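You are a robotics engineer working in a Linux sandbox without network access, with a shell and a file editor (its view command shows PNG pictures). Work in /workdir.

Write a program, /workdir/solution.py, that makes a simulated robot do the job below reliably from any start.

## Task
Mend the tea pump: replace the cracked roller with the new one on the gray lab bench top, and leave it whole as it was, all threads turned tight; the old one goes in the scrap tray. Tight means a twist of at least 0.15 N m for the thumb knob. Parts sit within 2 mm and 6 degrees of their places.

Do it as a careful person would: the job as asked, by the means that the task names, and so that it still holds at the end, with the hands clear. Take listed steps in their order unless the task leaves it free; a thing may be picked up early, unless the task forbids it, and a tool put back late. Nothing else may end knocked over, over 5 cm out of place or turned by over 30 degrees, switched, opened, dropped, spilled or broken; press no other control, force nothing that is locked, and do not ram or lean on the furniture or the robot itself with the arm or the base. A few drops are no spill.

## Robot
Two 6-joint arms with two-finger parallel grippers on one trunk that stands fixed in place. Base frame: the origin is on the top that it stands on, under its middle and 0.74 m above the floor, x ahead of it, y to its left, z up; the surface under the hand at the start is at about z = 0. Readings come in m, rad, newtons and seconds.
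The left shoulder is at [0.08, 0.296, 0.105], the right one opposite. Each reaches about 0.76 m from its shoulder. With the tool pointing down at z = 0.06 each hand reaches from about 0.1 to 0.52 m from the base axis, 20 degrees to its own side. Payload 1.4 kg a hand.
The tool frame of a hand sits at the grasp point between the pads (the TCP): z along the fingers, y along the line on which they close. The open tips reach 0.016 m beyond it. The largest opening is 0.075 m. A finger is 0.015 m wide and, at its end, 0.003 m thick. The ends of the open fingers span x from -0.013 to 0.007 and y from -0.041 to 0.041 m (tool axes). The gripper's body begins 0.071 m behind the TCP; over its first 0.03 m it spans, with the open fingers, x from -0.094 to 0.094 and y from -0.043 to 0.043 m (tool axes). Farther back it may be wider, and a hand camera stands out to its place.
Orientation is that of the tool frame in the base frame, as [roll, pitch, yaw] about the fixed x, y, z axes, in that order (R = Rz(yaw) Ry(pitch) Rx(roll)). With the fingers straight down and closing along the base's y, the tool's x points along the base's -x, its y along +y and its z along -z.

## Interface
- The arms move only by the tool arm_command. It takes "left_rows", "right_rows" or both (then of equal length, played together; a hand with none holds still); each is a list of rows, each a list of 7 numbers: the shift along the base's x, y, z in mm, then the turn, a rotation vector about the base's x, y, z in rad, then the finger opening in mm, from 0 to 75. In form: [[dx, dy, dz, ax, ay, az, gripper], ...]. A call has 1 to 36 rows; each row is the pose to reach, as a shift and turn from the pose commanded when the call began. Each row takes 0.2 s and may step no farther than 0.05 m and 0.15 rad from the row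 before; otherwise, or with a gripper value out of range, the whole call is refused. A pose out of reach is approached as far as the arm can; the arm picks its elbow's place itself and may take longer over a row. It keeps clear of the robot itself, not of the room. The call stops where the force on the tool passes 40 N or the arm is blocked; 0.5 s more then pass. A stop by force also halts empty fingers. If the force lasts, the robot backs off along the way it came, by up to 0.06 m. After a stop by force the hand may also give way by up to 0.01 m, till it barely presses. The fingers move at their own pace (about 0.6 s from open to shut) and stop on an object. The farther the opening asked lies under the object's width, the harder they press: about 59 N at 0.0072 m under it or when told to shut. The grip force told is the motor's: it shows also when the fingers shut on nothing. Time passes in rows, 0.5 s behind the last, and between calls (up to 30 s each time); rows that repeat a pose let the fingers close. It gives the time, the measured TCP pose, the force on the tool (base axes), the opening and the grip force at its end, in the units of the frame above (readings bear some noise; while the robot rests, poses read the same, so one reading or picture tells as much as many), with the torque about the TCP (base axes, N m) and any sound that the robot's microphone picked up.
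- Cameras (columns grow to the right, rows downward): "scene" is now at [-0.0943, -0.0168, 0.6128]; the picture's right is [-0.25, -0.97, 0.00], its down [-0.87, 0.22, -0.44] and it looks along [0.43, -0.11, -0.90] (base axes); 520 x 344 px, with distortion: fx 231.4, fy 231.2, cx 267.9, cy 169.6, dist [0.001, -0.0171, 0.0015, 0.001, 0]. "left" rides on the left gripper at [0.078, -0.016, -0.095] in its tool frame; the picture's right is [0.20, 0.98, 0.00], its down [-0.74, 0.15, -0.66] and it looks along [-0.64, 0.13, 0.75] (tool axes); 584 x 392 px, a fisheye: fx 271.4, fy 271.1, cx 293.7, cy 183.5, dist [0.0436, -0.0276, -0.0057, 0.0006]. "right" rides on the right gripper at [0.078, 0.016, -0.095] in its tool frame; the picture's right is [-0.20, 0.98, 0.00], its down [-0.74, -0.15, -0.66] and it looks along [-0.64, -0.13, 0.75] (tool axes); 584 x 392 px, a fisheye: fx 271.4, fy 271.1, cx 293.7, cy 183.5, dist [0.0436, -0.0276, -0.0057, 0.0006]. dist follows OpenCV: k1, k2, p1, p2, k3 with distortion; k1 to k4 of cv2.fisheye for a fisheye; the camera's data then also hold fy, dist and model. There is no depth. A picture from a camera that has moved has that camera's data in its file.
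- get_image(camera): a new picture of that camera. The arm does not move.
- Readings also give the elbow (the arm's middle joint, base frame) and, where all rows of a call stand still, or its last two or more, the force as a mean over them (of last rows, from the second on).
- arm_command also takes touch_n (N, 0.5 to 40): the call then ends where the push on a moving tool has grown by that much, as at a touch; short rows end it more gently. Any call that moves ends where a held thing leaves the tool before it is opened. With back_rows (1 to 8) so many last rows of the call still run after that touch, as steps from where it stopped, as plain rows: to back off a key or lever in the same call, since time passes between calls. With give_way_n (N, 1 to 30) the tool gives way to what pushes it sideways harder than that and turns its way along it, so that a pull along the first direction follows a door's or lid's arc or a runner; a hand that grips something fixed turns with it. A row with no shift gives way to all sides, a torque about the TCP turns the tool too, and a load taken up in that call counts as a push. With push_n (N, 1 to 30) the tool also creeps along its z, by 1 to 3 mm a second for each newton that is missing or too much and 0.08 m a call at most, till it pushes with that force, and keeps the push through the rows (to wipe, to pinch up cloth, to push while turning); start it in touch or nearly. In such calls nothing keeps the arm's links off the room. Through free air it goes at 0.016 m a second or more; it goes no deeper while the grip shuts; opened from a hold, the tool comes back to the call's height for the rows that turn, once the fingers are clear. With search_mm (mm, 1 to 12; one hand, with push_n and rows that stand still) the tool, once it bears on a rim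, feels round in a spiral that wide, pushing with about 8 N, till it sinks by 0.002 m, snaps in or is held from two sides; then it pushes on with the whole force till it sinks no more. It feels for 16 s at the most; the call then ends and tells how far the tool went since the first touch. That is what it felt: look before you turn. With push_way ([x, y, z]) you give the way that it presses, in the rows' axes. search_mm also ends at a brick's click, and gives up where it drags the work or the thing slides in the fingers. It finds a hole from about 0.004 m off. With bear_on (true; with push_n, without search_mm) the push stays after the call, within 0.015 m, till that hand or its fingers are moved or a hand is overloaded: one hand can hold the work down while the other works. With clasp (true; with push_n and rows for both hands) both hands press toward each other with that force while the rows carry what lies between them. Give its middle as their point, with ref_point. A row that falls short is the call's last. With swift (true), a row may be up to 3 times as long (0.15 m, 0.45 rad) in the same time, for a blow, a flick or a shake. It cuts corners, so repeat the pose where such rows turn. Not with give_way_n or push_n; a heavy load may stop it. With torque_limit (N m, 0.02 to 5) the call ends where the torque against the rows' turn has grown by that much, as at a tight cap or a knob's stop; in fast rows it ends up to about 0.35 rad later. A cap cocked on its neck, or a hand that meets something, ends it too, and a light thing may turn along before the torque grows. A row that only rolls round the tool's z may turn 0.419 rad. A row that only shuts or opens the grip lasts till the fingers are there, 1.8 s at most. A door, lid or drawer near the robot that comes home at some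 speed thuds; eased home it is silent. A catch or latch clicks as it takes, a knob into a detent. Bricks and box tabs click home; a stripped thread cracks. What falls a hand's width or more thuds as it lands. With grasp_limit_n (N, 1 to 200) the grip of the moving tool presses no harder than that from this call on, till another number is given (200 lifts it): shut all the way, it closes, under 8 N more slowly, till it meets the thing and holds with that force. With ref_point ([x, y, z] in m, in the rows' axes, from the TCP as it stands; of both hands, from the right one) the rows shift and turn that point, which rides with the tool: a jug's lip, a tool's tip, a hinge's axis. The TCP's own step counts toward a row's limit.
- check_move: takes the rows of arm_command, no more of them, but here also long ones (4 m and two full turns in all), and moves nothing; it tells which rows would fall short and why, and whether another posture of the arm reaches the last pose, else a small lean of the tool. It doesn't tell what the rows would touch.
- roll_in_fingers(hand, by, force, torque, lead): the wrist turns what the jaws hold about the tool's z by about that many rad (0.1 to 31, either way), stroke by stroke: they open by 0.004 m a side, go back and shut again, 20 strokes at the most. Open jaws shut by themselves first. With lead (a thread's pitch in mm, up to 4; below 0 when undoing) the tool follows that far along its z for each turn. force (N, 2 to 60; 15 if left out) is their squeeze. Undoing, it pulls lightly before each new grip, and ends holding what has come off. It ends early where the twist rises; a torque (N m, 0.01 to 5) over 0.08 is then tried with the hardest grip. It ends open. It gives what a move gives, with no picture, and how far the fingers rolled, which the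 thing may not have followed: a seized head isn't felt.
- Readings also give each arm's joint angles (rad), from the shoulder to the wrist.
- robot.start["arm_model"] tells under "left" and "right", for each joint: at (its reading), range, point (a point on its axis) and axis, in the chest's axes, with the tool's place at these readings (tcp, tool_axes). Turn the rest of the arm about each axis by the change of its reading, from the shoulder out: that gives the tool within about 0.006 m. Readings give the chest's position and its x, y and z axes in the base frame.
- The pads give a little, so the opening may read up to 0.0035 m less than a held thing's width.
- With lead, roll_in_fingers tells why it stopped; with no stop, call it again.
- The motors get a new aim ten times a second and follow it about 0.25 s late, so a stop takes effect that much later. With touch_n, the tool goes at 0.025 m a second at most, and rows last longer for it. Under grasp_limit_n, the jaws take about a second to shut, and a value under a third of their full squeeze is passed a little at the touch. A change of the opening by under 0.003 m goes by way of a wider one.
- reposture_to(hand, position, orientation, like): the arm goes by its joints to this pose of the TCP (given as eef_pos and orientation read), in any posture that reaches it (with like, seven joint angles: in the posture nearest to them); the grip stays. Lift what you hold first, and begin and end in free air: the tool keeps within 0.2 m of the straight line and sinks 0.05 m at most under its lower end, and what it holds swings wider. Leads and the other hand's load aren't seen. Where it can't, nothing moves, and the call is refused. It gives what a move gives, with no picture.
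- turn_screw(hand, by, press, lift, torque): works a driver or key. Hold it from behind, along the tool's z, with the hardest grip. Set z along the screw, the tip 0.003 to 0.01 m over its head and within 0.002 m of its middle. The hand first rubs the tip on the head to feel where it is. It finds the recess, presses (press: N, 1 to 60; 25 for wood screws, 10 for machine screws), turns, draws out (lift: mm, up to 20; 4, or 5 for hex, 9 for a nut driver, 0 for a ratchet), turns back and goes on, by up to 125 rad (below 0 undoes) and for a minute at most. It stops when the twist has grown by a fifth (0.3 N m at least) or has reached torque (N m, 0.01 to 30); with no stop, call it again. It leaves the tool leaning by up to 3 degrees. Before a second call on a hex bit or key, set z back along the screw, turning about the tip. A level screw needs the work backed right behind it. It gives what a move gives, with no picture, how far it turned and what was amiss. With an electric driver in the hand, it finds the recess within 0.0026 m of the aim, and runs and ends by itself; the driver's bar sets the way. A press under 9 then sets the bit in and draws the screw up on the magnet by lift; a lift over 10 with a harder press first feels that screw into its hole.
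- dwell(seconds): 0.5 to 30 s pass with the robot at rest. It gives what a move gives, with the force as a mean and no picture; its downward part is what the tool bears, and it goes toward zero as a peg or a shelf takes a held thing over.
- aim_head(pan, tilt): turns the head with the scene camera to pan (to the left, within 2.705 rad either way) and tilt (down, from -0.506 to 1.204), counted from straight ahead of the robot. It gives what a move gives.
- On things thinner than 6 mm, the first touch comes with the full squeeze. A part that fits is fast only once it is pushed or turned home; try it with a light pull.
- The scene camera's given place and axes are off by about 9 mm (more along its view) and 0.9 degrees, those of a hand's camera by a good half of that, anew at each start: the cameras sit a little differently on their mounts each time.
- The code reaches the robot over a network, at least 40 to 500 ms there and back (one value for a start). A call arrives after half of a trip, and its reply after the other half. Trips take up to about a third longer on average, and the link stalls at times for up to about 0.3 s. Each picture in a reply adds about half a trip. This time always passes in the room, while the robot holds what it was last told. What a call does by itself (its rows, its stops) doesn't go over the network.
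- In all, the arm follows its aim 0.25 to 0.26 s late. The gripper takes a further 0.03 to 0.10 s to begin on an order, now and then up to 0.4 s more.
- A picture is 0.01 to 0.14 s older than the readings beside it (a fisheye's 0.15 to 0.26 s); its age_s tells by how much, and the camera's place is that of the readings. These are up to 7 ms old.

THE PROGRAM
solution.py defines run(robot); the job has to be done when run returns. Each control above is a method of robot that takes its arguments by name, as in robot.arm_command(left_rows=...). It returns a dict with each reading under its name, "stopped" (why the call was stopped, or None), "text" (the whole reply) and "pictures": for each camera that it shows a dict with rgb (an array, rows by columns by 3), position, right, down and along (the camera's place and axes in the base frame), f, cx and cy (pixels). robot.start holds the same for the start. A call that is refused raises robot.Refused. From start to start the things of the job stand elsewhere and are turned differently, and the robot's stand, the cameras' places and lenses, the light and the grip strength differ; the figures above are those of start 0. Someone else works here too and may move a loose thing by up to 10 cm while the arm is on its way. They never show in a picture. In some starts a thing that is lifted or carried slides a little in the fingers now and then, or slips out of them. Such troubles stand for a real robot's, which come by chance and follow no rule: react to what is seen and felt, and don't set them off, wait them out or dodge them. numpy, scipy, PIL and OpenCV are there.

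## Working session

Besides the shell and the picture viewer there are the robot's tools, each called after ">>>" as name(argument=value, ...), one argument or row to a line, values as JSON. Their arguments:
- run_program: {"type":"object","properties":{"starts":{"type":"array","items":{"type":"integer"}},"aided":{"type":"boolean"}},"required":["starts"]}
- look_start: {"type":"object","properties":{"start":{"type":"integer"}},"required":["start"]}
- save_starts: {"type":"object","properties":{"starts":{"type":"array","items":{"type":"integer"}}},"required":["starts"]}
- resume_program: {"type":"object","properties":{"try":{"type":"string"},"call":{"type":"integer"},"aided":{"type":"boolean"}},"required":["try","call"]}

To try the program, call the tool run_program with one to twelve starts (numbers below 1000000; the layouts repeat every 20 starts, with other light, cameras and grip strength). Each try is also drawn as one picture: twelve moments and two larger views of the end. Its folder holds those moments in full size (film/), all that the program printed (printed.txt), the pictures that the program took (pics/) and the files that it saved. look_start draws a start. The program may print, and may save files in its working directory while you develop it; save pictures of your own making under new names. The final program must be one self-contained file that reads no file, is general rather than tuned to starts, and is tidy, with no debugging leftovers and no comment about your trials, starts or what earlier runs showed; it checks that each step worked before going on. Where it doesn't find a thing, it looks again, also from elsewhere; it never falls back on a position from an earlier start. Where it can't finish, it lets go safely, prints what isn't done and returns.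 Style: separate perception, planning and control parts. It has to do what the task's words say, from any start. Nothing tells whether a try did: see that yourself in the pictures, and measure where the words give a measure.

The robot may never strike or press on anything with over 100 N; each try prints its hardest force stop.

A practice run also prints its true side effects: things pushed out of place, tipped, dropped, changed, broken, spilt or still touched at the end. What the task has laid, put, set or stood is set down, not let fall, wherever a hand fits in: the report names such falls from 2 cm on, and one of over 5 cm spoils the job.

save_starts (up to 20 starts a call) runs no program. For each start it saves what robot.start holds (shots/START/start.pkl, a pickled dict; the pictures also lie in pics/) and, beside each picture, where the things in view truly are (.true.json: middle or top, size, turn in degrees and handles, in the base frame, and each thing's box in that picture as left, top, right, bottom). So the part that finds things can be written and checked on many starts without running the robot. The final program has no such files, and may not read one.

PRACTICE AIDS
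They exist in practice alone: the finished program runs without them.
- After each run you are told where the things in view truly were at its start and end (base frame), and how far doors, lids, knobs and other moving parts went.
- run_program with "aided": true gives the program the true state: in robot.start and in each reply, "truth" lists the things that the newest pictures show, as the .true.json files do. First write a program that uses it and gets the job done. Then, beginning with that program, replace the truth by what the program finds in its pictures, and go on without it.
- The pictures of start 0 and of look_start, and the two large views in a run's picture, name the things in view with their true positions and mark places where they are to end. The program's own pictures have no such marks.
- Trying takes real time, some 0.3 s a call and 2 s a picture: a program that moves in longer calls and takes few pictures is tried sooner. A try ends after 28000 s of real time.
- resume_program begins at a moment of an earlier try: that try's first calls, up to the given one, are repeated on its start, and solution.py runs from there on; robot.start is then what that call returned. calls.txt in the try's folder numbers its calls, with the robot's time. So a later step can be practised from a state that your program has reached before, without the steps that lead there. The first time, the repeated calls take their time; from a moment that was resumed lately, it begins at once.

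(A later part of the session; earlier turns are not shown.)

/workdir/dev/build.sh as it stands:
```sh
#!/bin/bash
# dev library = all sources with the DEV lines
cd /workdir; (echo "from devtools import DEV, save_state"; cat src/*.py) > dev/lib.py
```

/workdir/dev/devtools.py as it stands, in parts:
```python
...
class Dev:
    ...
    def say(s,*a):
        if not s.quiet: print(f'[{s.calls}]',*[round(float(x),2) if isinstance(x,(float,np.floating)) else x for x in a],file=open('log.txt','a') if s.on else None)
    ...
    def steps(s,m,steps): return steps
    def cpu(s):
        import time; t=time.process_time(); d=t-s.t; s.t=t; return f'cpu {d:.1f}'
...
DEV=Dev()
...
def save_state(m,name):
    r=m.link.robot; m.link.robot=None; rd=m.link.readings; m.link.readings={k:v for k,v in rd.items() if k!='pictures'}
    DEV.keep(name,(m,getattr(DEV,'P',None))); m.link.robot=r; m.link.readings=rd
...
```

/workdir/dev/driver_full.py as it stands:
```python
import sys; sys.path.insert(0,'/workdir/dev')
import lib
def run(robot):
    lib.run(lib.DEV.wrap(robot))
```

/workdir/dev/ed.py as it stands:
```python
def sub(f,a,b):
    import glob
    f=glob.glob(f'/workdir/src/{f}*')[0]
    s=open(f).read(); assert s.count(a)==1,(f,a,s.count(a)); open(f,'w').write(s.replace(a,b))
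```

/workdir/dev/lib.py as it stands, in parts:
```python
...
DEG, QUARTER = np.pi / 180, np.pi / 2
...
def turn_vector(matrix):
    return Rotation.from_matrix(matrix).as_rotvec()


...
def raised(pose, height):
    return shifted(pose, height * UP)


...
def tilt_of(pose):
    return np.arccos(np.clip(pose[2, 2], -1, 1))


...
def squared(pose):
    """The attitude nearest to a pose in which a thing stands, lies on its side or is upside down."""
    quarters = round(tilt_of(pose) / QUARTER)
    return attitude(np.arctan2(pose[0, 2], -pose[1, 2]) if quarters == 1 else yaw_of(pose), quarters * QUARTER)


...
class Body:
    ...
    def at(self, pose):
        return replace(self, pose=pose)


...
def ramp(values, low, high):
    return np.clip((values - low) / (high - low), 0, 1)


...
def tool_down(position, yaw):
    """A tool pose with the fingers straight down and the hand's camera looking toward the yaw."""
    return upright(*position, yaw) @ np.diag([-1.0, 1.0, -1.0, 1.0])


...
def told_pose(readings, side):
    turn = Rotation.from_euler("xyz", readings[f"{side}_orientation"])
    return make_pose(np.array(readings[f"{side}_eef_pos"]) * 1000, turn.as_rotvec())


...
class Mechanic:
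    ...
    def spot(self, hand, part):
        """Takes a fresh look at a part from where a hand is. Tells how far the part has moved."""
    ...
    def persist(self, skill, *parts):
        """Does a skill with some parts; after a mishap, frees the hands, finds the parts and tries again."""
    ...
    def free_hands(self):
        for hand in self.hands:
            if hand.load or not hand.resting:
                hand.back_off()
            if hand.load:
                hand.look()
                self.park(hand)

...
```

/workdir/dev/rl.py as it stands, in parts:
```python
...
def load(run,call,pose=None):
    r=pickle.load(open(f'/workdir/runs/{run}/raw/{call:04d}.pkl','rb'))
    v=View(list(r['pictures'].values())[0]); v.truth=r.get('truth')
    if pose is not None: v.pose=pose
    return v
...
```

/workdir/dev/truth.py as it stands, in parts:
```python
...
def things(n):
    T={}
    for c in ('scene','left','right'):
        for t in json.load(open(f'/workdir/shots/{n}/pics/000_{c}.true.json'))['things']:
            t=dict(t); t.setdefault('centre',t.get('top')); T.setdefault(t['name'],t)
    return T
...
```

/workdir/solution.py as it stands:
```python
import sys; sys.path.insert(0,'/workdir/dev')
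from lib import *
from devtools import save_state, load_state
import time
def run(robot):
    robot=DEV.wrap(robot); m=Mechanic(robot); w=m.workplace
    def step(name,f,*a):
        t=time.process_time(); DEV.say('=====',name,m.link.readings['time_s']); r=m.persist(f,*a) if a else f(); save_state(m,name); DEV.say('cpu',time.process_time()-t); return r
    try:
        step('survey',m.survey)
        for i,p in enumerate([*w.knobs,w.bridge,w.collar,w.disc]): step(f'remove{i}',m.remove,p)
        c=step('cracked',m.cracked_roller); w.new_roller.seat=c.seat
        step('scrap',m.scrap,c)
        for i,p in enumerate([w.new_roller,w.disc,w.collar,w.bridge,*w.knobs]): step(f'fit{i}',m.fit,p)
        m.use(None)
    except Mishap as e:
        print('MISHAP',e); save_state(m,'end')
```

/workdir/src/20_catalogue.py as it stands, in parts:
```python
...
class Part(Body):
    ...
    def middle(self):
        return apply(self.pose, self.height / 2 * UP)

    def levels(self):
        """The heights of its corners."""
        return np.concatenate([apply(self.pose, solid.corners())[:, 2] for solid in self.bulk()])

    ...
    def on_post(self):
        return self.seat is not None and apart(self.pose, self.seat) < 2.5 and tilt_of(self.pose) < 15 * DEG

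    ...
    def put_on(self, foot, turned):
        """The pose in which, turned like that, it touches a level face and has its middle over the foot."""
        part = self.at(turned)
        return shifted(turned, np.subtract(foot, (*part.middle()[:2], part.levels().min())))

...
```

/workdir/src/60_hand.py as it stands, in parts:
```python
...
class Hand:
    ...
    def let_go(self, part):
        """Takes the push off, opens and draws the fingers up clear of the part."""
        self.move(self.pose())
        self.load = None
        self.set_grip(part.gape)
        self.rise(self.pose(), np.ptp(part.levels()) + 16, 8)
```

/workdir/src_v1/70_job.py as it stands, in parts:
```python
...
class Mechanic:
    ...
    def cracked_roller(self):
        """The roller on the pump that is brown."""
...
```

```bash
cd /workdir/dev && python - <<'EOF'
from ed import sub
sub('70','''        hand.let_go(part)
        part.pose = part.put_on((*part.middle()[:2], part.at(pose).levels().min()), squared(part.pose))
        self.spot(hand, part)
        part.adrift = tilt_of(part.pose) > 10 * DEG
''','''        hand.let_go(part)
        floor = part.at(pose).levels().min()
        part.pose = part.put_on((*part.middle()[:2], floor), squared(part.pose))
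        self.spot(hand, part)
        part.adrift = floor > 1 or tilt_of(part.pose) > 10 * DEG
''')
sub('20','# it has been handled and not been seen to stand since','# it has been handled, and not since been seen to stand on the bench or in its seat')
sub('70','''    while steps and mechanic.persist(*steps[0][1:]):
        print(f"Done: {steps.pop(0)[0]}.")
        DEV.say('=====', len(steps), mechanic.link.readings['time_s'], DEV.cpu()); save_state(mechanic, f'left{len(steps)}')  #DEV
    if not mechanic.persist(mechanic.stand_down):
        steps.append(("getting the hands clear",))
    print(f"Not done: {'; '.join(step[0] for step in steps)}." if steps else "The pump is mended.")
''','''    undone, stuck = [], False
    for name, skill, *parts in steps:
        if stuck or not mechanic.persist(skill, *parts):
            undone.append(name)
            stuck = stuck or skill != mechanic.scrap or things.cracked_roller.on_post()
        DEV.say('=====', name, undone, mechanic.link.readings['time_s'], DEV.cpu()); save_state(mechanic, skill.__name__)  #DEV
    if not mechanic.persist(mechanic.stand_down):
        undone.append("getting the hands clear")
    print(f"Not done: {'; '.join(undone)}." if undone else "The pump is mended.")
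''')
sub('70','''                if attempt:
                    self.free_hands()
''','''                if attempt or any(hand.load for hand in self.hands):
                    self.free_hands()
''')
EOF
bash build.sh && python -c "import lib" && cp driver_full.py ../solution.py
```

```text
(no output)
```

>>> run_program(
  starts=[10,11,12,18],
  aided=true,
)

```text
start 10: the program ran to its end; ended at 969 s after 360 calls; force stops 0; side effects: none; picture: runs/014_start10/film.png
truly, at the start (base frame, m): roller middle [0.179, -0.016, 0.012], turned 156.0 degrees; rotor disc middle [0.285, 0.075, 0.093], turned -90.0 degrees; bearing bridge middle [0.285, 0.075, 0.112], turned -90.0 degrees; thumb knob middle [0.285, 0.131, 0.123], turned -90.0 degrees; thumb knob middle [0.285, 0.019, 0.123], turned -90.0 degrees; cracked roller middle [0.266, 0.075, 0.077], turned -90.0 degrees; scrap tray top [0.255, -0.103, 0.004], turned -92.0 degrees; sample cup middle [0.435, -0.308, 0.049], turned -90.0 degrees; sample cup middle [0.435, -0.233, 0.049], turned -90.0 degrees; sample cup middle [0.435, -0.383, 0.049], turned -90.0 degrees; cup lid middle [0.33, -0.227, 0.007], turned -90.0 degrees; sample cup middle [0.435, -0.458, 0.049], turned -90.0 degrees; leaflet middle [0.558, 0.185, 0.133], turned -82.0 degrees; cup lid middle [0.243, -0.227, 0.007], turned -90.0 degrees; tasting board middle [0.285, -0.445, 0.016], turned -90.0 degrees; scrap tray middle [0.255, -0.103, 0.013], turned -92.0 degrees
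truly, at the end (base frame, m): roller middle [0.266, 0.075, 0.077], turned -99.0 degrees; roller middle [0.294, 0.059, 0.077], turned -90.0 degrees; roller middle [0.294, 0.091, 0.077], turned -90.0 degrees; rotor disc middle [0.285, 0.075, 0.093], turned -90.0 degrees; bearing bridge middle [0.285, 0.075, 0.112], turned -90.0 degrees; thumb knob middle [0.285, 0.131, 0.123], turned 99.0 degrees; thumb knob middle [0.285, 0.019, 0.123], turned -33.0 degrees; cracked roller middle [0.257, -0.102, 0.016], turned -45.0 degrees; scrap tray top [0.255, -0.103, 0.004], turned -92.0 degrees; cup lid middle [0.243, -0.227, 0.007], turned -90.0 degrees; cup lid middle [0.33, -0.227, 0.007], turned -90.0 degrees; sample cup middle [0.435, -0.308, 0.049], turned -90.0 degrees; tasting board middle [0.285, -0.445, 0.016], turned -90.0 degrees; sample cup middle [0.435, -0.233, 0.049], turned -90.0 degrees; sample cup middle [0.435, -0.383, 0.049], turned -90.0 degrees; sample cup middle [0.435, -0.458, 0.049], turned -90.0 degrees
Setback: the shaft collar is not seen to sit in its place.
The pump is mended.

start 11: the program ran to its end; ended at 1074 s after 380 calls; force stops 0; side effects: none; picture: runs/014_start11/film.png
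truly, at the start (base frame, m): roller middle [0.306, 0.084, 0.012], turned -102.0 degrees; rotor disc middle [0.235, -0.075, 0.093], turned -90.0 degrees; bearing bridge middle [0.235, -0.075, 0.112], turned -90.0 degrees; thumb knob middle [0.235, -0.019, 0.123], turned -90.0 degrees; thumb knob middle [0.235, -0.131, 0.123], turned -90.0 degrees; cracked roller middle [0.216, -0.075, 0.077], turned -90.0 degrees; scrap tray top [0.269, -0.242, 0.004], turned -73.0 degrees; sample cup middle [0.385, -0.383, 0.049], turned -90.0 degrees; sample cup middle [0.385, -0.458, 0.049], turned -90.0 degrees; scrap tray middle [0.269, -0.242, 0.013], turned -73.0 degrees; cup lid middle [0.28, -0.377, 0.007], turned -90.0 degrees; sample cup middle [0.385, -0.533, 0.049], turned -90.0 degrees; cup lid middle [0.193, -0.377, 0.007], turned -90.0 degrees; leaflet middle [0.455, -0.015, 0.133], turned -88.0 degrees; sample cup middle [0.385, -0.608, 0.049], turned -90.0 degrees; leaflet middle [0.579, -0.595, 0.133], turned -90.0 degrees
truly, at the end (base frame, m): roller middle [0.216, -0.075, 0.077], turned 154.0 degrees; roller middle [0.245, -0.058, 0.077], turned -90.0 degrees; rotor disc middle [0.235, -0.075, 0.093], turned -91.0 degrees; bearing bridge middle [0.235, -0.075, 0.112], turned -90.0 degrees; shaft collar middle [0.235, -0.075, 0.102], turned -104.0 degrees; thumb knob middle [0.235, -0.019, 0.123], turned -29.0 degrees; thumb knob middle [0.235, -0.131, 0.123], turned -67.0 degrees; cracked roller middle [0.271, -0.24, 0.016], turned 46.0 degrees; scrap tray top [0.269, -0.242, 0.004], turned -73.0 degrees; scrap tray middle [0.269, -0.242, 0.013], turned -73.0 degrees; cup lid middle [0.28, -0.377, 0.007], turned -90.0 degrees; cup lid middle [0.193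, -0.377, 0.007], turned -90.0 degrees; sample cup middle [0.385, -0.383, 0.049], turned -90.0 degrees; sample cup middle [0.385, -0.458, 0.049], turned -90.0 degrees; sample cup middle [0.385, -0.533, 0.049], turned -90.0 degrees; tasting board middle [0.235, -0.595, 0.016], turned -90.0 degrees
Setback: the shaft collar is not seen to sit in its place.
The pump is mended.

start 12: the program ran to its end; ended at 1157 s after 387 calls; force stops 0; side effects: none; picture: runs/014_start12/film.png
truly, at the start (base frame, m): roller middle [0.066, -0.065, 0.012], turned -85.0 degrees; rotor disc middle [0.185, -0.075, 0.093], turned -90.0 degrees; bearing bridge middle [0.185, -0.075, 0.112], turned -90.0 degrees; thumb knob middle [0.185, -0.019, 0.123], turned -90.0 degrees; thumb knob middle [0.185, -0.131, 0.123], turned -90.0 degrees; cracked roller middle [0.166, -0.075, 0.077], turned -90.0 degrees; scrap tray top [0.168, -0.233, 0.004], turned -89.0 degrees; sample cup middle [0.335, -0.383, 0.049], turned -90.0 degrees; sample cup middle [0.335, -0.458, 0.049], turned -90.0 degrees; cup lid middle [0.23, -0.377, 0.007], turned -90.0 degrees; leaflet middle [0.457, 0.074, 0.133], turned -103.0 degrees; sample cup middle [0.335, -0.533, 0.049], turned -90.0 degrees; scrap tray middle [0.168, -0.233, 0.013], turned -89.0 degrees; leaflet middle [0.529, -0.595, 0.133], turned -90.0 degrees; sample cup middle [0.335, -0.608, 0.049], turned -90.0 degrees; tasting board middle [0.185, -0.595, 0.016], turned -90.0 degrees
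truly, at the end (base frame, m): roller middle [0.166, -0.075, 0.077], turned -178.0 degrees; roller middle [0.195, -0.058, 0.077], turned -91.0 degrees; rotor disc middle [0.185, -0.075, 0.093], turned -89.0 degrees; bearing bridge middle [0.185, -0.074, 0.112], turned -90.0 degrees; shaft collar middle [0.185, -0.075, 0.102], turned -104.0 degrees; thumb knob middle [0.185, -0.019, 0.123], turned -178.0 degrees; thumb knob middle [0.185, -0.131, 0.123], turned -96.0 degrees; cracked roller middle [0.169, -0.234, 0.016], turned 121.0 degrees; scrap tray top [0.168, -0.233, 0.004], turned -89.0 degrees; sample cup middle [0.335, -0.383, 0.049], turned -90.0 degrees; cup lid middle [0.23, -0.377, 0.007], turned -90.0 degrees; scrap tray middle [0.168, -0.233, 0.013], turned -89.0 degrees; cup lid middle [0.143, -0.377, 0.007], turned -90.0 degrees; sample cup middle [0.335, -0.458, 0.049], turned -90.0 degrees; sample cup middle [0.335, -0.533, 0.049], turned -90.0 degrees; leaflet middle [0.457, 0.074, 0.133], turned -103.0 degrees
Setback: the shaft collar is not seen to sit in its place.
The pump is mended.

start 18: the program ran to its end; ended at 729 s after 287 calls; force stops 0; side effects: none; picture: runs/014_start18/film.png
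truly, at the start (base frame, m): roller middle [0.28, 0.106, 0.012], turned -137.0 degrees; rotor disc middle [0.285, -0.025, 0.093], turned -90.0 degrees; bearing bridge middle [0.285, -0.025, 0.112], turned -90.0 degrees; thumb knob middle [0.285, 0.031, 0.123], turned -90.0 degrees; thumb knob middle [0.285, -0.081, 0.123], turned -90.0 degrees; scrap tray top [0.284, -0.174, 0.004], turned -113.0 degrees; sample cup middle [0.435, -0.333, 0.049], turned -90.0 degrees; cup lid middle [0.33, -0.327, 0.007], turned -90.0 degrees; sample cup middle [0.435, -0.408, 0.049], turned -90.0 degrees; cup lid middle [0.243, -0.327, 0.007], turned -90.0 degrees; scrap tray middle [0.284, -0.174, 0.013], turned -113.0 degrees; sample cup middle [0.435, -0.483, 0.049], turned -90.0 degrees; sample cup middle [0.435, -0.558, 0.049], turned -90.0 degrees; tasting board middle [0.285, -0.545, 0.016], turned -90.0 degrees; leaflet middle [0.579, -0.054, 0.133], turned -99.0 degrees; leaflet middle [0.629, -0.545, 0.133], turned -90.0 degrees
truly, at the end (base frame, m): roller middle [0.266, -0.025, 0.077], turned -136.0 degrees; roller middle [0.295, -0.041, 0.077], turned -90.0 degrees; roller middle [0.295, -0.008, 0.077], turned -90.0 degrees; rotor disc middle [0.285, -0.025, 0.093], turned -90.0 degrees; bearing bridge middle [0.099, -0.179, 0.004], turned -62.0 degrees; shaft collar middle [0.285, -0.025, 0.102], turned -107.0 degrees; thumb knob middle [0.156, -0.009, 0.007], turned -122.0 degrees; thumb knob middle [0.173, -0.073, 0.007], turned 17.0 degrees; cracked roller middle [0.285, -0.174, 0.016], turned 136.0 degrees; scrap tray top [0.284, -0.174, 0.004], turned -113.0 degrees; cup lid middle [0.243, -0.327, 0.007], turned -90.0 degrees; cup lid middle [0.33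, -0.327, 0.007], turned -90.0 degrees; scrap tray middle [0.284, -0.174, 0.013], turned -113.0 degrees; sample cup middle [0.435, -0.333, 0.049], turned -90.0 degrees; sample cup middle [0.435, -0.408, 0.049], turned -90.0 degrees; sample cup middle [0.435, -0.483, 0.049], turned -90.0 degrees
Setback: the bridge is not where it was.
Setback: the right hand was stopped: out of reach.
Setback: the right hand was stopped: out of reach.
Setback: the right hand was stopped: out of reach.
Setback: the right hand was stopped: out of reach.
Not done: fitting the bridge; fitting the thumb knob; fitting the thumb knob.
```

```bash
cd /workdir/runs; for n in 10 11 12; do echo == $n; grep -B9 -A8 "MISHAP" 014_start$n/log.txt | cut -c1-200; done; echo; grep -B8 -A12 -m2 "MISHAP" 014_start18/log.txt | cut -c1-260
```

```text
== 10
[235] look left 239 246 innov [-0.07 -1.01 -0.1   0.14  0.06  0.12] at [ -2.94   1.47 139.01]
[235]    hold 31 34 [-0.02  0.17 -0.13  0.    0.04  0.06] [ -0.78  -0.66 121.36  -0.31   0.23 -15.12] TRUE [ -1.   0. 127.] -105.0 1
[239] settled [ 0.02  0.29 -0.04]
[240] thread [ 0.76 -0.53 -5.27 -0.12 -0.09 -0.09] [  0.6   -0.71 111.23] [ 0.4 -0.5  0.2]
[241]    TEXT arm_command heard: snap
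[241] press 7.0 [ 0.42 -1.06 -0.4  -0.35 -0.41 -0.16] [ 2.8 -0.5  4.5]
[244]       lag [ 0.05 -0.47 -0.01]
[245] look left 237 253 innov [-0.03 -0.49  0.    0.08  0.06  0.05] at [ -3.34  -0.15 141.69]
[245] refine shaft collar 22 53 0.5 [  0.04  -0.02 102.56] -15.0 0.04 TRUE [  0.   0. 102.] -105.0 0
[245] MISHAP the shaft collar is not seen to sit in its place
[247]       lag [ 0.41 -0.2   0.38]
[248]       lag [-0.78 -0.26 -2.79]
[249] look left 243 250 innov [ 0.03 -0.66 -0.19  0.1   0.07  0.1 ] at [ -0.91  -0.02 167.37]
[249] refine shaft collar 29 54 0.67 [  0.07   0.04 102.43] 0.0 0.09 TRUE [  0.   0. 102.] -105.0 0
[249] refine shaft collar 29 56 0.57 [ -0.12   0.12 102.92] 0.0 0.09 TRUE [  0.   0. 102.] -105.0 0
[249] refine shaft collar 29 54 0.67 [  0.3   -0.07 102.13] 0.02 0.01 TRUE [  0.   0. 102.] -105.0 0
[249] refine shaft collar 25 27 0.0 [  1.18  -0.62 100.88] 0.02 0.58 TRUE [  0.   0. 102.] -105.0 0
[249] refine shaft collar 20 48 0.0 [ -1.14   0.03 106.69] 27.62 87.96 TRUE [  0.   0. 102.] -105.0 0
== 11
[251] look right 215 229 innov [-0.17  0.32 -0.05 -0.03 -0.05 -0.08] at [ -0.29  -0.04 137.37]
[251]    hold 30 35 [ 0.21  0.34  0.01  0.13 -0.07 -0.  ] [  0.06   0.34 120.28   0.13  -0.11 -15.09] TRUE [  0.   0. 127.] -104.0 0
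[254] settled [-0.05 -0.02 -0.54]
[255] thread [ 0.22 -0.14 -6.33 -0.1   0.15 -0.1 ] [  0.18  -0.19 110.17] [0.2 0.6 0.4]
[256]    TEXT arm_command heard: snap
[256] press 7.0 [-0.19  0.94 -1.01  0.36  0.12 -0.21] [0.6 1.5 4.4]
[259]       lag [ 0.02 -0.34 -0.01]
[260] look right 218 238 innov [-0.19  0.09  0.2   0.   -0.08 -0.05] at [  0.48  -0.19 139.85]
[260] refine shaft collar 29 56 0.83 [  0.06  -0.02 102.03] -15.0 0.16 TRUE [  0.   0. 102.] -104.0 0
[260] MISHAP the shaft collar is not seen to sit in its place
[262]       lag [ 0.12 -0.02  0.25]
[263]       lag [-0.46  1.13 -1.82]
[264] look right 238 247 innov [-0.1   0.51  0.03 -0.05 -0.03 -0.1 ] at [ -0.37   0.63 168.5 ]
[264] refine shaft collar 31 57 0.67 [  0.11  -0.07 101.85] -0.0 0.12 TRUE [  0.   0. 102.] -104.0 0
[264] refine shaft collar 30 57 0.67 [ -0.07  -0.24 102.47] -0.0 0.12 TRUE [  0.   0. 102.] -104.0 0
[264] refine shaft collar 29 57 0.67 [ -0.26  -0.4  103.15] -0.0 0.11 TRUE [  0.   0. 102.] -104.0 0
[264] refine shaft collar 31 56 0.83 [ -0.09  -0.36 102.34] -0.04 0.01 TRUE [  0.   0. 102.] -104.0 0
[264] refine shaft collar 32 58 0.88 [ -0.11  -0.35 102.38] -0.03 2.21 TRUE [  0.   0. 102.] -104.0 0
== 12
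[247] look right 223 231 innov [-0.12  0.84  0.11 -0.01 -0.08 -0.13] at [  0.57  -0.13 137.62]
[247]    hold 25 31 [ 0.51  1.77  0.44  0.19 -0.06  0.01] [  0.98   0.47 120.84  -0.08  -0.04 -15.28] TRUE [  1.   0. 127.] -104.0 1
[248] settled [-0.12 -0.07 -0.13]
[249] thread [-0.53  0.18 -6.43  0.23  0.01  0.07] [ -0.46   0.31 110.07] [1.  1.3 0.2]
[250]    TEXT arm_command heard: snap
[250] press 7.0 [-0.41  0.45 -0.66  0.43  0.08  0.07] [-1.   0.7  3.1]
[253]       lag [ 0.58 -0.35 -1.11]
[254] look right 230 239 innov [ 0.02  0.71  0.27  0.01 -0.06 -0.14] at [  0.17  -0.53 139.07]
[254] refine shaft collar 32 58 0.43 [  0.08  -0.05 102.12] -15.0 0.14 TRUE [  0.   0. 102.] -104.0 0
[254] MISHAP the shaft collar is not seen to sit in its place
[256]       lag [ 0.01 -0.13  1.88]
[257]       lag [ 0.59 -1.01  1.5 ]
[258] look right 243 249 innov [-0.26 -0.4  -0.04  0.1  -0.08  0.08] at [  2.23  -1.03 171.6 ]
[258] refine shaft collar 35 55 0.6 [  0.01   0.01 101.87] 0.0 0.1 TRUE [  0.   0. 102.] -104.0 0
[258] refine shaft collar 35 56 0.5 [ -0.16  -0.15 102.59] 0.0 0.06 TRUE [  0.   0. 102.] -104.0 0
[258] refine shaft collar 25 56 0.5 [ -0.25  -0.27 104.68] 0.0 0.08 TRUE [  0.   0. 102.] -104.0 0
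[258] refine shaft collar 28 65 0.5 [ -0.2   -0.2  112.12] -0.0 0.04 TRUE [  0.   0. 102.] -104.0 0
[258] refine shaft collar 23 53 0.0 [  2.08   2.59 102.56] -0.02 0.0 TRUE [  0.   0. 102.] -104.0 0

[245]       lag [-0.38  0.04  0.59]
[246] look right 113 122 innov [ 0.45 -0.32  0.01  0.01  0.07  0.01] at [ -0.16  -0.56 141.24]
[246] refine shaft collar 35 53 0.33 [  0.02   0.12 102.4 ] -15.0 0.05 TRUE [  0.   0. 102.] -107.0 0
[246] ===== fitting the shaft collar [] 626.1 cpu 7.6
[246] plan bridge ('right', 90, 8, (0, 0)) 1.15
[246] plan bridge ('right', 90, 8, (0, 0)) 1.15
[247]       lag [0.3  1.39 2.43]
[248] look right 150 201 innov [-0.43  0.23 -0.11 -0.04 -0.08 -0.05] at [-161.12  -96.88   78.92]
[248] MISHAP the bridge is not where it was
[250]       lag [-0.37 -0.41 -0.  ]
[251]       lag [-0.9  -1.84 -0.2 ]
[252] look right 200 240 innov [-0.06  0.34 -0.4  -0.04 -0.17 -0.03] at [-162.38  -99.1   169.76]
[253]       lag [ 0.16 -2.44  0.24]
[254] look right 248 294 innov [ 0.52  0.13 -0.04  0.02 -0.1   0.14] at [-160.97 -100.02  169.54]
[254] refine bridge 75 140 0.67 [-212.86 -105.28    3.1 ] 28.25 0.05 TRUE [-186. -154.    4.] -62.0 0
[254] refine bridge 85 85 1.0 [-186.33 -154.56    2.69] 28.43 0.06 TRUE [-186. -154.    4.] -62.0 0
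[254] refine bridge 55 107 0.04 [-203.1  -123.65    3.13] 28.43 0.03 TRUE [-186. -154.    4.] -62.0 0
[254] plan bridge ('right', 90, 8, (0, 0)) 5.63
[254] plan bridge ('right', 90, 8, (0, 0)) 5.63
[255]       lag [1.75 3.18 2.15]
[256] look right 152 209 innov [ 0.03 -0.28 -0.35  0.1  -0.05  0.08] at [-184.33 -152.83   78.2 ]
[256] refine bridge 127 127 1.0 [-186.21 -154.37    3.48] 28.38 0.05 TRUE [-186. -154.    4.] -62.0 0
[257]    TEXT arm_command right hand out of reach, approached as far as the arm can: row 1 (row 1: the arm would meet the robot's body; short by 0.012 m and 0.0 rad)
[257] MISHAP the right hand was stopped: out of reach
[259]       lag [-2.16 -2.64 -3.74]
[260]       lag [-1.92 -3.42 -0.87]
[261] look right 195 226 innov [ 0.13 -0.02 -0.32 -0.   -0.15  0.09] at [-169.61 -100.51  168.76]
[262]       lag [-1.13 -4.61 -2.06]
[263] look right 253 294 innov [ 0.31  0.39 -0.02 -0.01 -0.08  0.1 ] at [-168.83 -102.06  167.24]
[263] refine bridge 64 127 0.17 [-209.29 -111.78    3.28] 28.22 0.04 TRUE [-186. -154.    4.] -62.0 0
[263] refine bridge 66 91 0.29 [-189.75 -148.18    3.08] 28.3 0.04 TRUE [-186. -154.    4.] -62.0 0
[263] refine bridge 83 140 0.69 [-212.89 -105.22    2.98] 28.31 0.05 TRUE [-186. -154.    4.] -62.0 0
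[263] plan bridge ('right', 90, 8, (0, 0)) 5.61
[263] plan bridge ('right', 90, 8, (0, 0)) 5.61
[264]       lag [2.67 1.83 0.87]
[265] look right 136 198 innov [-0.47  0.14 -0.15  0.03 -0.05 -0.1 ] at [-187.16 -147.7    76.87]
```

```bash
cd /workdir/runs; for n in 10 11 12; do grep "tighten" 014_start$n/log.txt | awk '{printf "%s:%s ", $3,$4} END {print $0}'; done
```

```text
41.0:0.12 22.0:0.19 14.0:0.25 6.0:0.31 41.0:0.11 22.0:0.23 14.0:0.31 6.0:0.43 [353] tighten 6.0 0.43 52.8 [-1.59 -0.38  0.02 -0.7  -0.5  -3.05]
41.0:0.03 22.0:0.11 3.0:0.16 -5.0:0.35 -13.0:0.37 41.0:0.07 22.0:0.24 14.0:0.34 6.0:0.39 [373] tighten 6.0 0.39 54.2 [ 1.39 -0.17 -0.68 -0.45  0.06 -3.31]
41.0:0.08 22.0:0.11 3.0:0.22 -5.0:0.34 -13.0:0.42 41.0:0.1 22.0:0.13 14.0:0.13 6.0:0.25 -2.0:0.2 -10.0:0.31 -18.0:0.38 [380] tighten -18.0 0.38 51.3 [-0.93  0.18 -0.27 -0.06 -0.64 -3.42]
```

```bash
cd /workdir/dev; cat mont.py; python - <<'EOF'
import cv2,numpy as np
a=cv2.imread('../runs/014_start10/ov/0245.jpg')[300:700,350:850]
b=cv2.imread('../runs/014_start11/ov/0260.jpg')[300:700,350:850]
c=cv2.resize(cv2.imread('../runs/014_start18/ov/0248.jpg'),(500,336))
d=cv2.resize(cv2.imread('../runs/014_start18/ov/0252.jpg'),(500,336))
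cv2.imwrite('/tmp/a.png',np.vstack([np.hstack([a,b]),np.hstack([c,d])]))
EOF
```

```text
import sys
from PIL import Image, ImageDraw
def mont(files,out,cols=3,scale=1.0,crop=None):
    ims=[]
    for f in files:
        im=Image.open(f).convert('RGB')
        if crop: im=im.crop(crop)
        im=im.resize((int(im.width*scale),int(im.height*scale)),Image.LANCZOS)
        ImageDraw.Draw(im).text((4,4),f.split('/')[-1],fill=(255,0,255)); ims.append(im)
    w=max(i.width for i in ims);h=max(i.height for i in ims)
    W=Image.new('RGB',(w*cols,h*((len(ims)+cols-1)//cols)))
    for k,i in enumerate(ims): W.paste(i,((k%cols)*w,(k//cols)*h))
    W.save(out)
if __name__=='__main__':
    a=sys.argv[1:]; crop=None
    if a[0].count(',')==3: crop=tuple(map(int,a.pop(0).split(',')))
    mont(a[3:],a[0],int(a[1]),float(a[2]),crop)
```

View /tmp/a.png

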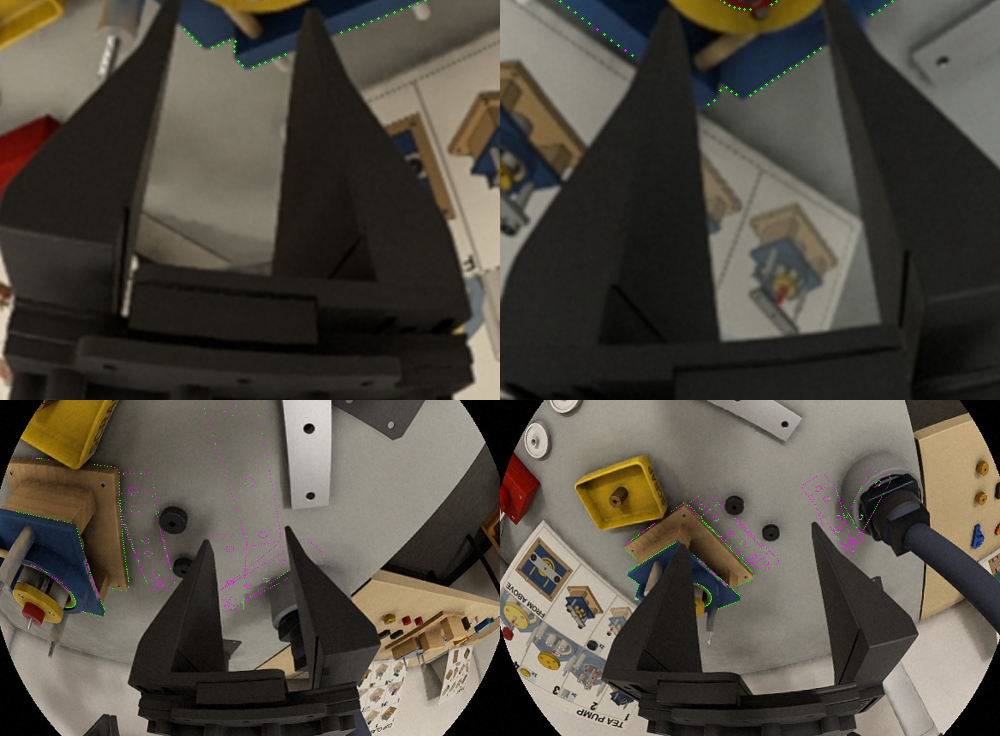

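```bash
cd /workdir/dev; python - <<'EOF'
import cv2,numpy as np
from rl import *
ims=[]
for r,c in (('014_start10',245),('014_start11',260),('014_start12',254)):
    a=cv2.imread(f'../runs/{r}/ov/{c:04d}.jpg')[200:360,500:700]
    v=load(r,c); m=cv2.resize((255*v.colours['red'][100:180,250:350]).astype(np.uint8),None,fx=2,fy=2)
    ims.append(np.vstack([a,np.dstack([m]*3)]))
    print(np.round(v.redness[140,262:300:2],2)); print(np.round(v.warmth[140,262:300:2],2))
cv2.imwrite('/tmp/a.png',cv2.resize(np.hstack(ims),None,fx=2,fy=2))
EOF
```

```text
[-0.21 -0.07  0.11  0.17  0.2   0.21  0.21  0.21  0.22  0.22  0.25  0.46  0.99  1.3   1.33  1.36  1.18  0.51  0.19]
[-0.52 -0.18  0.49  1.02  1.46  1.68  1.71  1.69  1.69  1.71  1.54  1.4   1.5   1.49  1.5   1.55  1.35  0.59  0.27]
[0.2  0.21 0.21 0.21 0.21 0.22 0.22 0.25 0.43 0.96 1.46 1.51 1.46 1.48 1.46 1.18 0.5  0.25 0.2 ]
[1.78 1.81 1.79 1.74 1.76 1.75 1.76 1.69 1.59 1.77 1.73 1.7  1.68 1.69 1.62 1.34 0.6  0.31 0.23]
[1.45 1.47 1.52 1.52 1.45 1.49 0.75 0.4  0.3  0.32 0.45 0.82 1.39 1.44 1.52 1.53 1.53 1.49 1.04]
[1.75 1.72 1.76 1.74 1.65 1.7  0.86 0.48 0.35 0.35 0.49 0.88 1.63 1.69 1.78 1.79 1.78 1.8  1.91]
```

View /tmp/a.png

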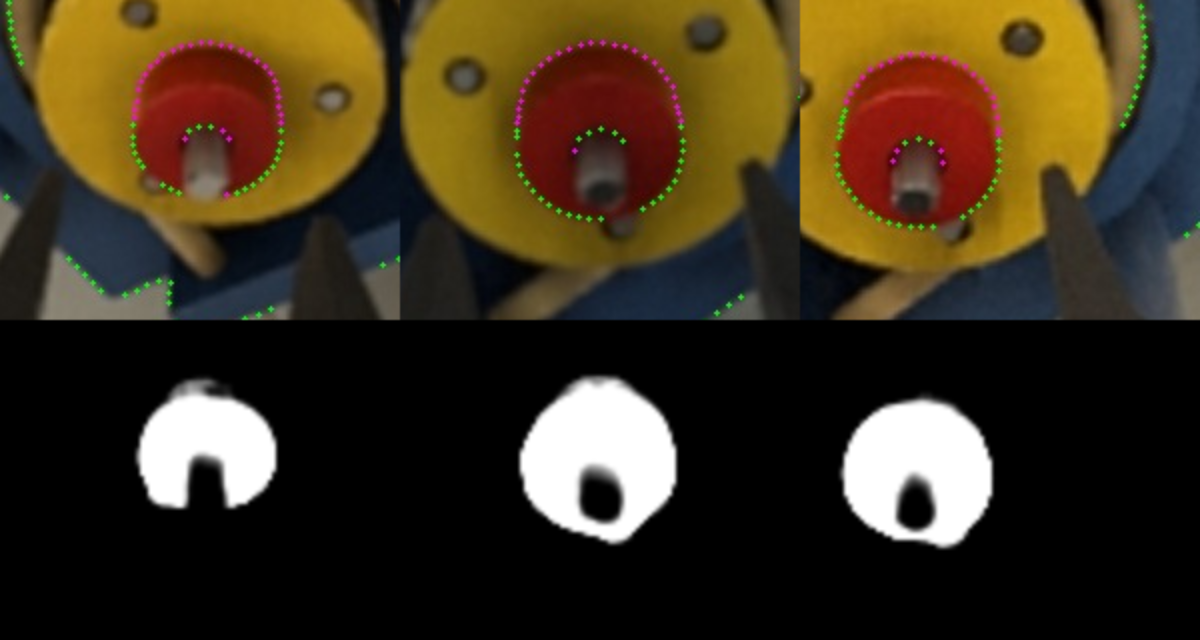

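```bash
cd /workdir/dev; grep '"red"' ../src_v1/30_perception.py; python - <<'EOF'
from ed import sub
sub('30','''"red": ramp(np.minimum(self.redness, 2 * self.redness - self.warmth), 0.18, 0.45),''','''"red": ramp(self.redness - np.clip(self.warmth - self.redness, 0, 0.35), 0.18, 0.45),''')
EOF
bash build.sh; cat > ../solution.py <<'EOF'
import sys; sys.path.insert(0,'/workdir/dev')
from lib import *
import pickle
def run(robot):
    p0=told_pose(robot.start,'right'); out={}
    def row(p): return [float(v) for v in [*(p-p0)[:3,3],*turn_vector(p[:3,:3]@p0[:3,:3].T),40]]
    first=True
    for x in range(20,261,40):
        for y in range(-260,101,40):
            b=np.arctan2(y+296,x-80)
            for roll in (-90,-45,0,45,90):
                t=tool_down((x,y,18),b+roll*DEG)
                try: r=robot.check_move(right_rows=[row(raised(t,145)),row(t)])
                except robot.Refused as e: r={'text':'REF '+str(e)}
                if first: print(r); first=False
                out[x,y,roll]=r
    pickle.dump(out,open('probe.pkl','wb'))
EOF
```

```text
            "red": red,
            return ramp(self.redness, 0.12, 0.22) * (1 - self.colours["yellow"]) * (1 - self.colours["red"])
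```

>>> run_program(
  starts=[18],
  aided=true,
)

```text
start 18: the program ran to its end; ended at 84 s after 350 calls; force stops 0; side effects: none; picture: runs/015_start18/film.png
truly, at the start (base frame, m): roller middle [0.28, 0.106, 0.012], turned -137.0 degrees; rotor disc middle [0.285, -0.025, 0.093], turned -90.0 degrees; bearing bridge middle [0.285, -0.025, 0.112], turned -90.0 degrees; thumb knob middle [0.285, 0.031, 0.123], turned -90.0 degrees; thumb knob middle [0.285, -0.081, 0.123], turned -90.0 degrees; scrap tray top [0.284, -0.174, 0.004], turned -113.0 degrees; sample cup middle [0.435, -0.333, 0.049], turned -90.0 degrees; cup lid middle [0.33, -0.327, 0.007], turned -90.0 degrees; sample cup middle [0.435, -0.408, 0.049], turned -90.0 degrees; cup lid middle [0.243, -0.327, 0.007], turned -90.0 degrees; scrap tray middle [0.284, -0.174, 0.013], turned -113.0 degrees; sample cup middle [0.435, -0.483, 0.049], turned -90.0 degrees; sample cup middle [0.435, -0.558, 0.049], turned -90.0 degrees; tasting board middle [0.285, -0.545, 0.016], turned -90.0 degrees; leaflet middle [0.579, -0.054, 0.133], turned -99.0 degrees; leaflet middle [0.629, -0.545, 0.133], turned -90.0 degrees
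truly, at the end (base frame, m): roller middle [0.28, 0.106, 0.012], turned -137.0 degrees; rotor disc middle [0.285, -0.025, 0.093], turned -90.0 degrees; bearing bridge middle [0.285, -0.025, 0.112], turned -90.0 degrees; thumb knob middle [0.285, 0.031, 0.123], turned -90.0 degrees; thumb knob middle [0.285, -0.081, 0.123], turned -90.0 degrees; scrap tray top [0.284, -0.174, 0.004], turned -113.0 degrees; sample cup middle [0.435, -0.333, 0.049], turned -90.0 degrees; cup lid middle [0.33, -0.327, 0.007], turned -90.0 degrees; sample cup middle [0.435, -0.408, 0.049], turned -90.0 degrees; cup lid middle [0.243, -0.327, 0.007], turned -90.0 degrees; scrap tray middle [0.284, -0.174, 0.013], turned -113.0 degrees; sample cup middle [0.435, -0.483, 0.049], turned -90.0 degrees; sample cup middle [0.435, -0.558, 0.049], turned -90.0 degrees; tasting board middle [0.285, -0.545, 0.016], turned -90.0 degrees; leaflet middle [0.579, -0.054, 0.133], turned -99.0 degrees; leaflet middle [0.629, -0.545, 0.133], turned -90.0 degrees
 0.136 m and 0.367 rad; no clear posture reaches the last pose from here)', 'right hand would fall short': 'row 1, 2 (row 1: joint 4 at its end (1 is at the shoulder); short by 0.136 m and 0.367 rad; no clear posture reaches the last pose from here)', 'truth': [{'name': 'roller', 'centre': [0.28, 0.106, 0.012], 'size': [0.018, 0.017, 0.024], 'yaw': -137.0, 'tilt': 0, 'foot_top_z': [0.0, 0.024]}, {'name': 'rotor disc', 'centre': [0.285, -0.025, 0.093], 'size': [0.054, 0.053, 0.008], 'yaw': -90.0, 'tilt': 0, 'foot_top_z': [0.089, 0.097]}, {'name': 'bearing bridge', 'centre': [0.285, -0.025, 0.112], 'size': [0.136, 0.032, 0.008], 'yaw': -90.0, 'tilt': 0, 'foot_top_z': [0.108, 0.116]}, {'name': 'thumb knob', 'centre': [0.285, 0.031, 0.123], 'size': [0.024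, 0.024, 0.014], 'yaw': -90.0, 'tilt': 0, 'foot_top_z': [0.116, 0.13]}, {'name': 'thumb knob', 'centre': [0.285, -0.081, 0.123], 'size': [0.024, 0.024, 0.014], 'yaw': -90.0, 'tilt': 0, 'foot_top_z': [0.116, 0.13]}, {'name': 'scrap tray', 'top': [0.284, -0.174, 0.004], 'size': [0.072, 0.102], 'yaw': -113.0}, {'name': 'sample cup', 'centre': [0.435, -0.333, 0.049], 'size': [0.049, 0.048, 0.047], 'yaw': -90.0, 'tilt': 0, 'foot_top_z': [0.025, 0.072]}, {'name': 'cup lid', 'centre': [0.33, -0.327, 0.007], 'size': [0.054, 0.053, 0.013], 'yaw': -90.0, 'tilt': 0, 'foot_top_z': [0.0, 0.013]}, {'name': 'sample cup', 'centre': [0.435, -0.408, 0.049], 'size': [0.049, 0.048, 0.047], 'yaw': -90.0, 'tilt': 0, 'foot_top_z': [0.025, 0.072]}, {'name': 'cup lid', 'centre': [0.243, -0.327, 0.007], 'size': [0.054, 0.053, 0.013], 'yaw': -90.0, 'tilt': 0, 'foot_top_z': [0.0, 0.013]}, {'name': 'scrap tray', 'centre': [0.284, -0.174, 0.013], 'size': [0.08, 0.11, 0.025], 'yaw': -113.0, 'tilt': 0, 'foot_top_z': [0.0, 0.025]}, {'name': 'sample cup', 'centre': [0.435, -0.483, 0.049], 'size': [0.049, 0.048, 0.047], 'yaw': -90.0, 'tilt': 0, 'foot_top_z': [0.025, 0.072]}, {'name': 'sample cup', 'centre': [0.435, -0.558, 0.049], 'size': [0.049, 0.048, 0.047], 'yaw': -90.0, 'tilt': 0, 'foot_top_z': [0.025, 0.072]}, {'name': 'tasting board', 'centre': [0.285, -0.545, 0.016], 'size': [0.31, 0.14, 0.032], 'yaw': -90.0, 'tilt': 0, 'foot_top_z': [0.0, 0.032]}, {'name': 'leaflet', 'centre': [0.579, -0.054, 0.133], 'size': [0.42, 0.193, 0.265], 'yaw': -99.0, 'tilt': 0, 'foot_top_z': [0.0, 0.265]}, {'name': 'leaflet', 'centre': [0.629, -0.545, 0.133], 'size': [0.42, 0.193, 0.265], 'yaw': -90.0, 'tilt': 0, 'foot_top_z': [0.0, 0.265]}], 'pictures': {}}
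```

```bash
cd /workdir/dev; python - <<'EOF'
import pickle,collections,re
o=pickle.load(open('../runs/015_start18/probe.pkl','rb'))
def code(r):
    t=r.get('right hand would fall short')
    if not t: return '.'
    return 'B' if 'body' in t else 'S' if 'itself' in t else 'j' if 'joint' in t else '?'
print('y:   ',*[f'{y:5d}' for y in range(-260,101,40)])
for x in range(20,261,40):
    print(f'{x:5d}',*[''.join(code(o[x,y,r]) for r in (-90,-45,0,45,90)) for y in range(-260,101,40)])
print(collections.Counter(re.sub(r'[\d.]+','#',r['text']) for r in o.values()).most_common(12))
for k,r in o.items():
    if code(r)=='B' and k[0]>=100: print(k,r['right hand would fall short'][:8],re.findall(r'short by ([\d.]+) m and ([\d.]+)',r['text']))
EOF
```

```text
y:     -260  -220  -180  -140  -100   -60   -20    20    60   100
   20 jjjjj jjjjj jjjjj BBB.j BBBBj BBBBj BBBBj BBBBj Bjjjj jjjjj
   60 jjjjj jjjjj jjjjj B.B.j ..BBj BBBBj BBBBj BBBBj .jjjj jjjjj
  100 jjjjj jjjjj jjBjj B.B.j ....B ...BB B.BBB ...BB .jjjB jjjjj
  140 jjjjj jjjjj j.BBj ..... ..... ..... ..... ..j.. jjjjj jjjjj
  180 jjBjj j.B.j ..... ..... ..... ..... ..... .jjj. jjjjj jjjjj
  220 ..B.. ..... ..... ..... ..... ..... ..... .jjj. jjjjj jjjjj
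  260 ..... ..... ..... ..... ..... ..... .jjj. jjjjj jjjjj jjjjj
[('every row is in reach', 142), ('right hand would fall short: row # (row #: joint # at its end (# is at the shoulder); short by # m and # rad; another posture of the arm reaches the last pose)', 62), ('right hand would fall short: row #, # (row #: joint # at its end (# is at the shoulder); short by # m and # rad; no clear posture reaches the last pose from here)', 55), ('right hand would fall short: row #, # (row #: joint # at its end (# is at the shoulder); short by # m and # rad; another posture of the arm reaches the last pose)', 15), ("right hand would fall short: row # (row #: the arm would meet the robot's body; short by # m and # rad; no clear posture reaches the last pose from here)", 11), ("right hand would fall short: row # (row #: the arm would meet the robot's body; short by # m and # rad; no clear posture reaches the last pose from here; it does with the tool turned by [-#, #, #] rad about the base axes)", 11), ('right hand would fall short: row #, # (row #: joint # at its end (# is at the shoulder); short by # m and # rad; no clear posture reaches the last pose from here; it does with the tool turned by [-#, -#, #] rad about the base axes)', 10), ("right hand would fall short: row #, # (row #: the arm would meet the robot's body; short by # m and # rad; no clear posture reaches the last pose from here)", 10), ("right hand would fall short: row # (row #: the arm would meet the robot's body; short by # m and # rad; no clear posture reaches the last pose from here; it does with the tool turned by [-#, -#, #] rad about the base axes)", 9), ("right hand would fall short: row # (row #: the arm would meet the robot's body; short by # m and # rad; no clear posture reaches the last pose from here; it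 does with the tool turned by [#, #, #] rad about the base axes)", 9), ('right hand would fall short: row #, # (row #: joint # at its end (# is at the shoulder); short by # m and # rad; no clear posture reaches the last pose from here; it does with the tool turned by [-#, #, #] rad about the base axes)', 7), ("right hand would fall short: row # (row #: the arm would meet the robot's body; short by # m and # rad; no clear posture reaches the last pose from here; it does with the tool turned by [#, -#, #] rad about the base axes)", 2)]
(100, -180, 0) row 2 (r [('0.066', '0.0')]
(100, -140, -90) row 2 (r [('0.003', '0.0')]
(100, -140, 0) row 2 (r [('0.013', '0.0')]
(100, -100, 90) row 2 (r [('0.019', '0.0')]
(100, -60, 45) row 2 (r [('0.044', '0.0')]
(100, -60, 90) row 2 (r [('0.056', '0.0')]
(100, -20, -90) row 2 (r [('0.03', '0.0')]
(100, -20, 0) row 2 (r [('0.012', '0.0')]
(100, -20, 45) row 2 (r [('0.098', '0.0')]
(100, -20, 90) row 2 (r [('0.043', '0.0')]
(100, 20, 45) row 2 (r [('0.043', '0.0')]
(100, 20, 90) row 2 (r [('0.065', '0.0')]
(100, 60, 90) row 2 (r [('0.072', '0.0')]
(140, -180, 0) row 2 (r [('0.051', '0.0')]
(140, -180, 45) row 2 (r [('0.01', '0.0')]
(180, -260, 0) row 2 (r [('0.066', '0.0')]
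(180, -220, 0) row 2 (r [('0.053', '0.0')]
(220, -260, 0) row 2 (r [('0.005', '0.0')]
```

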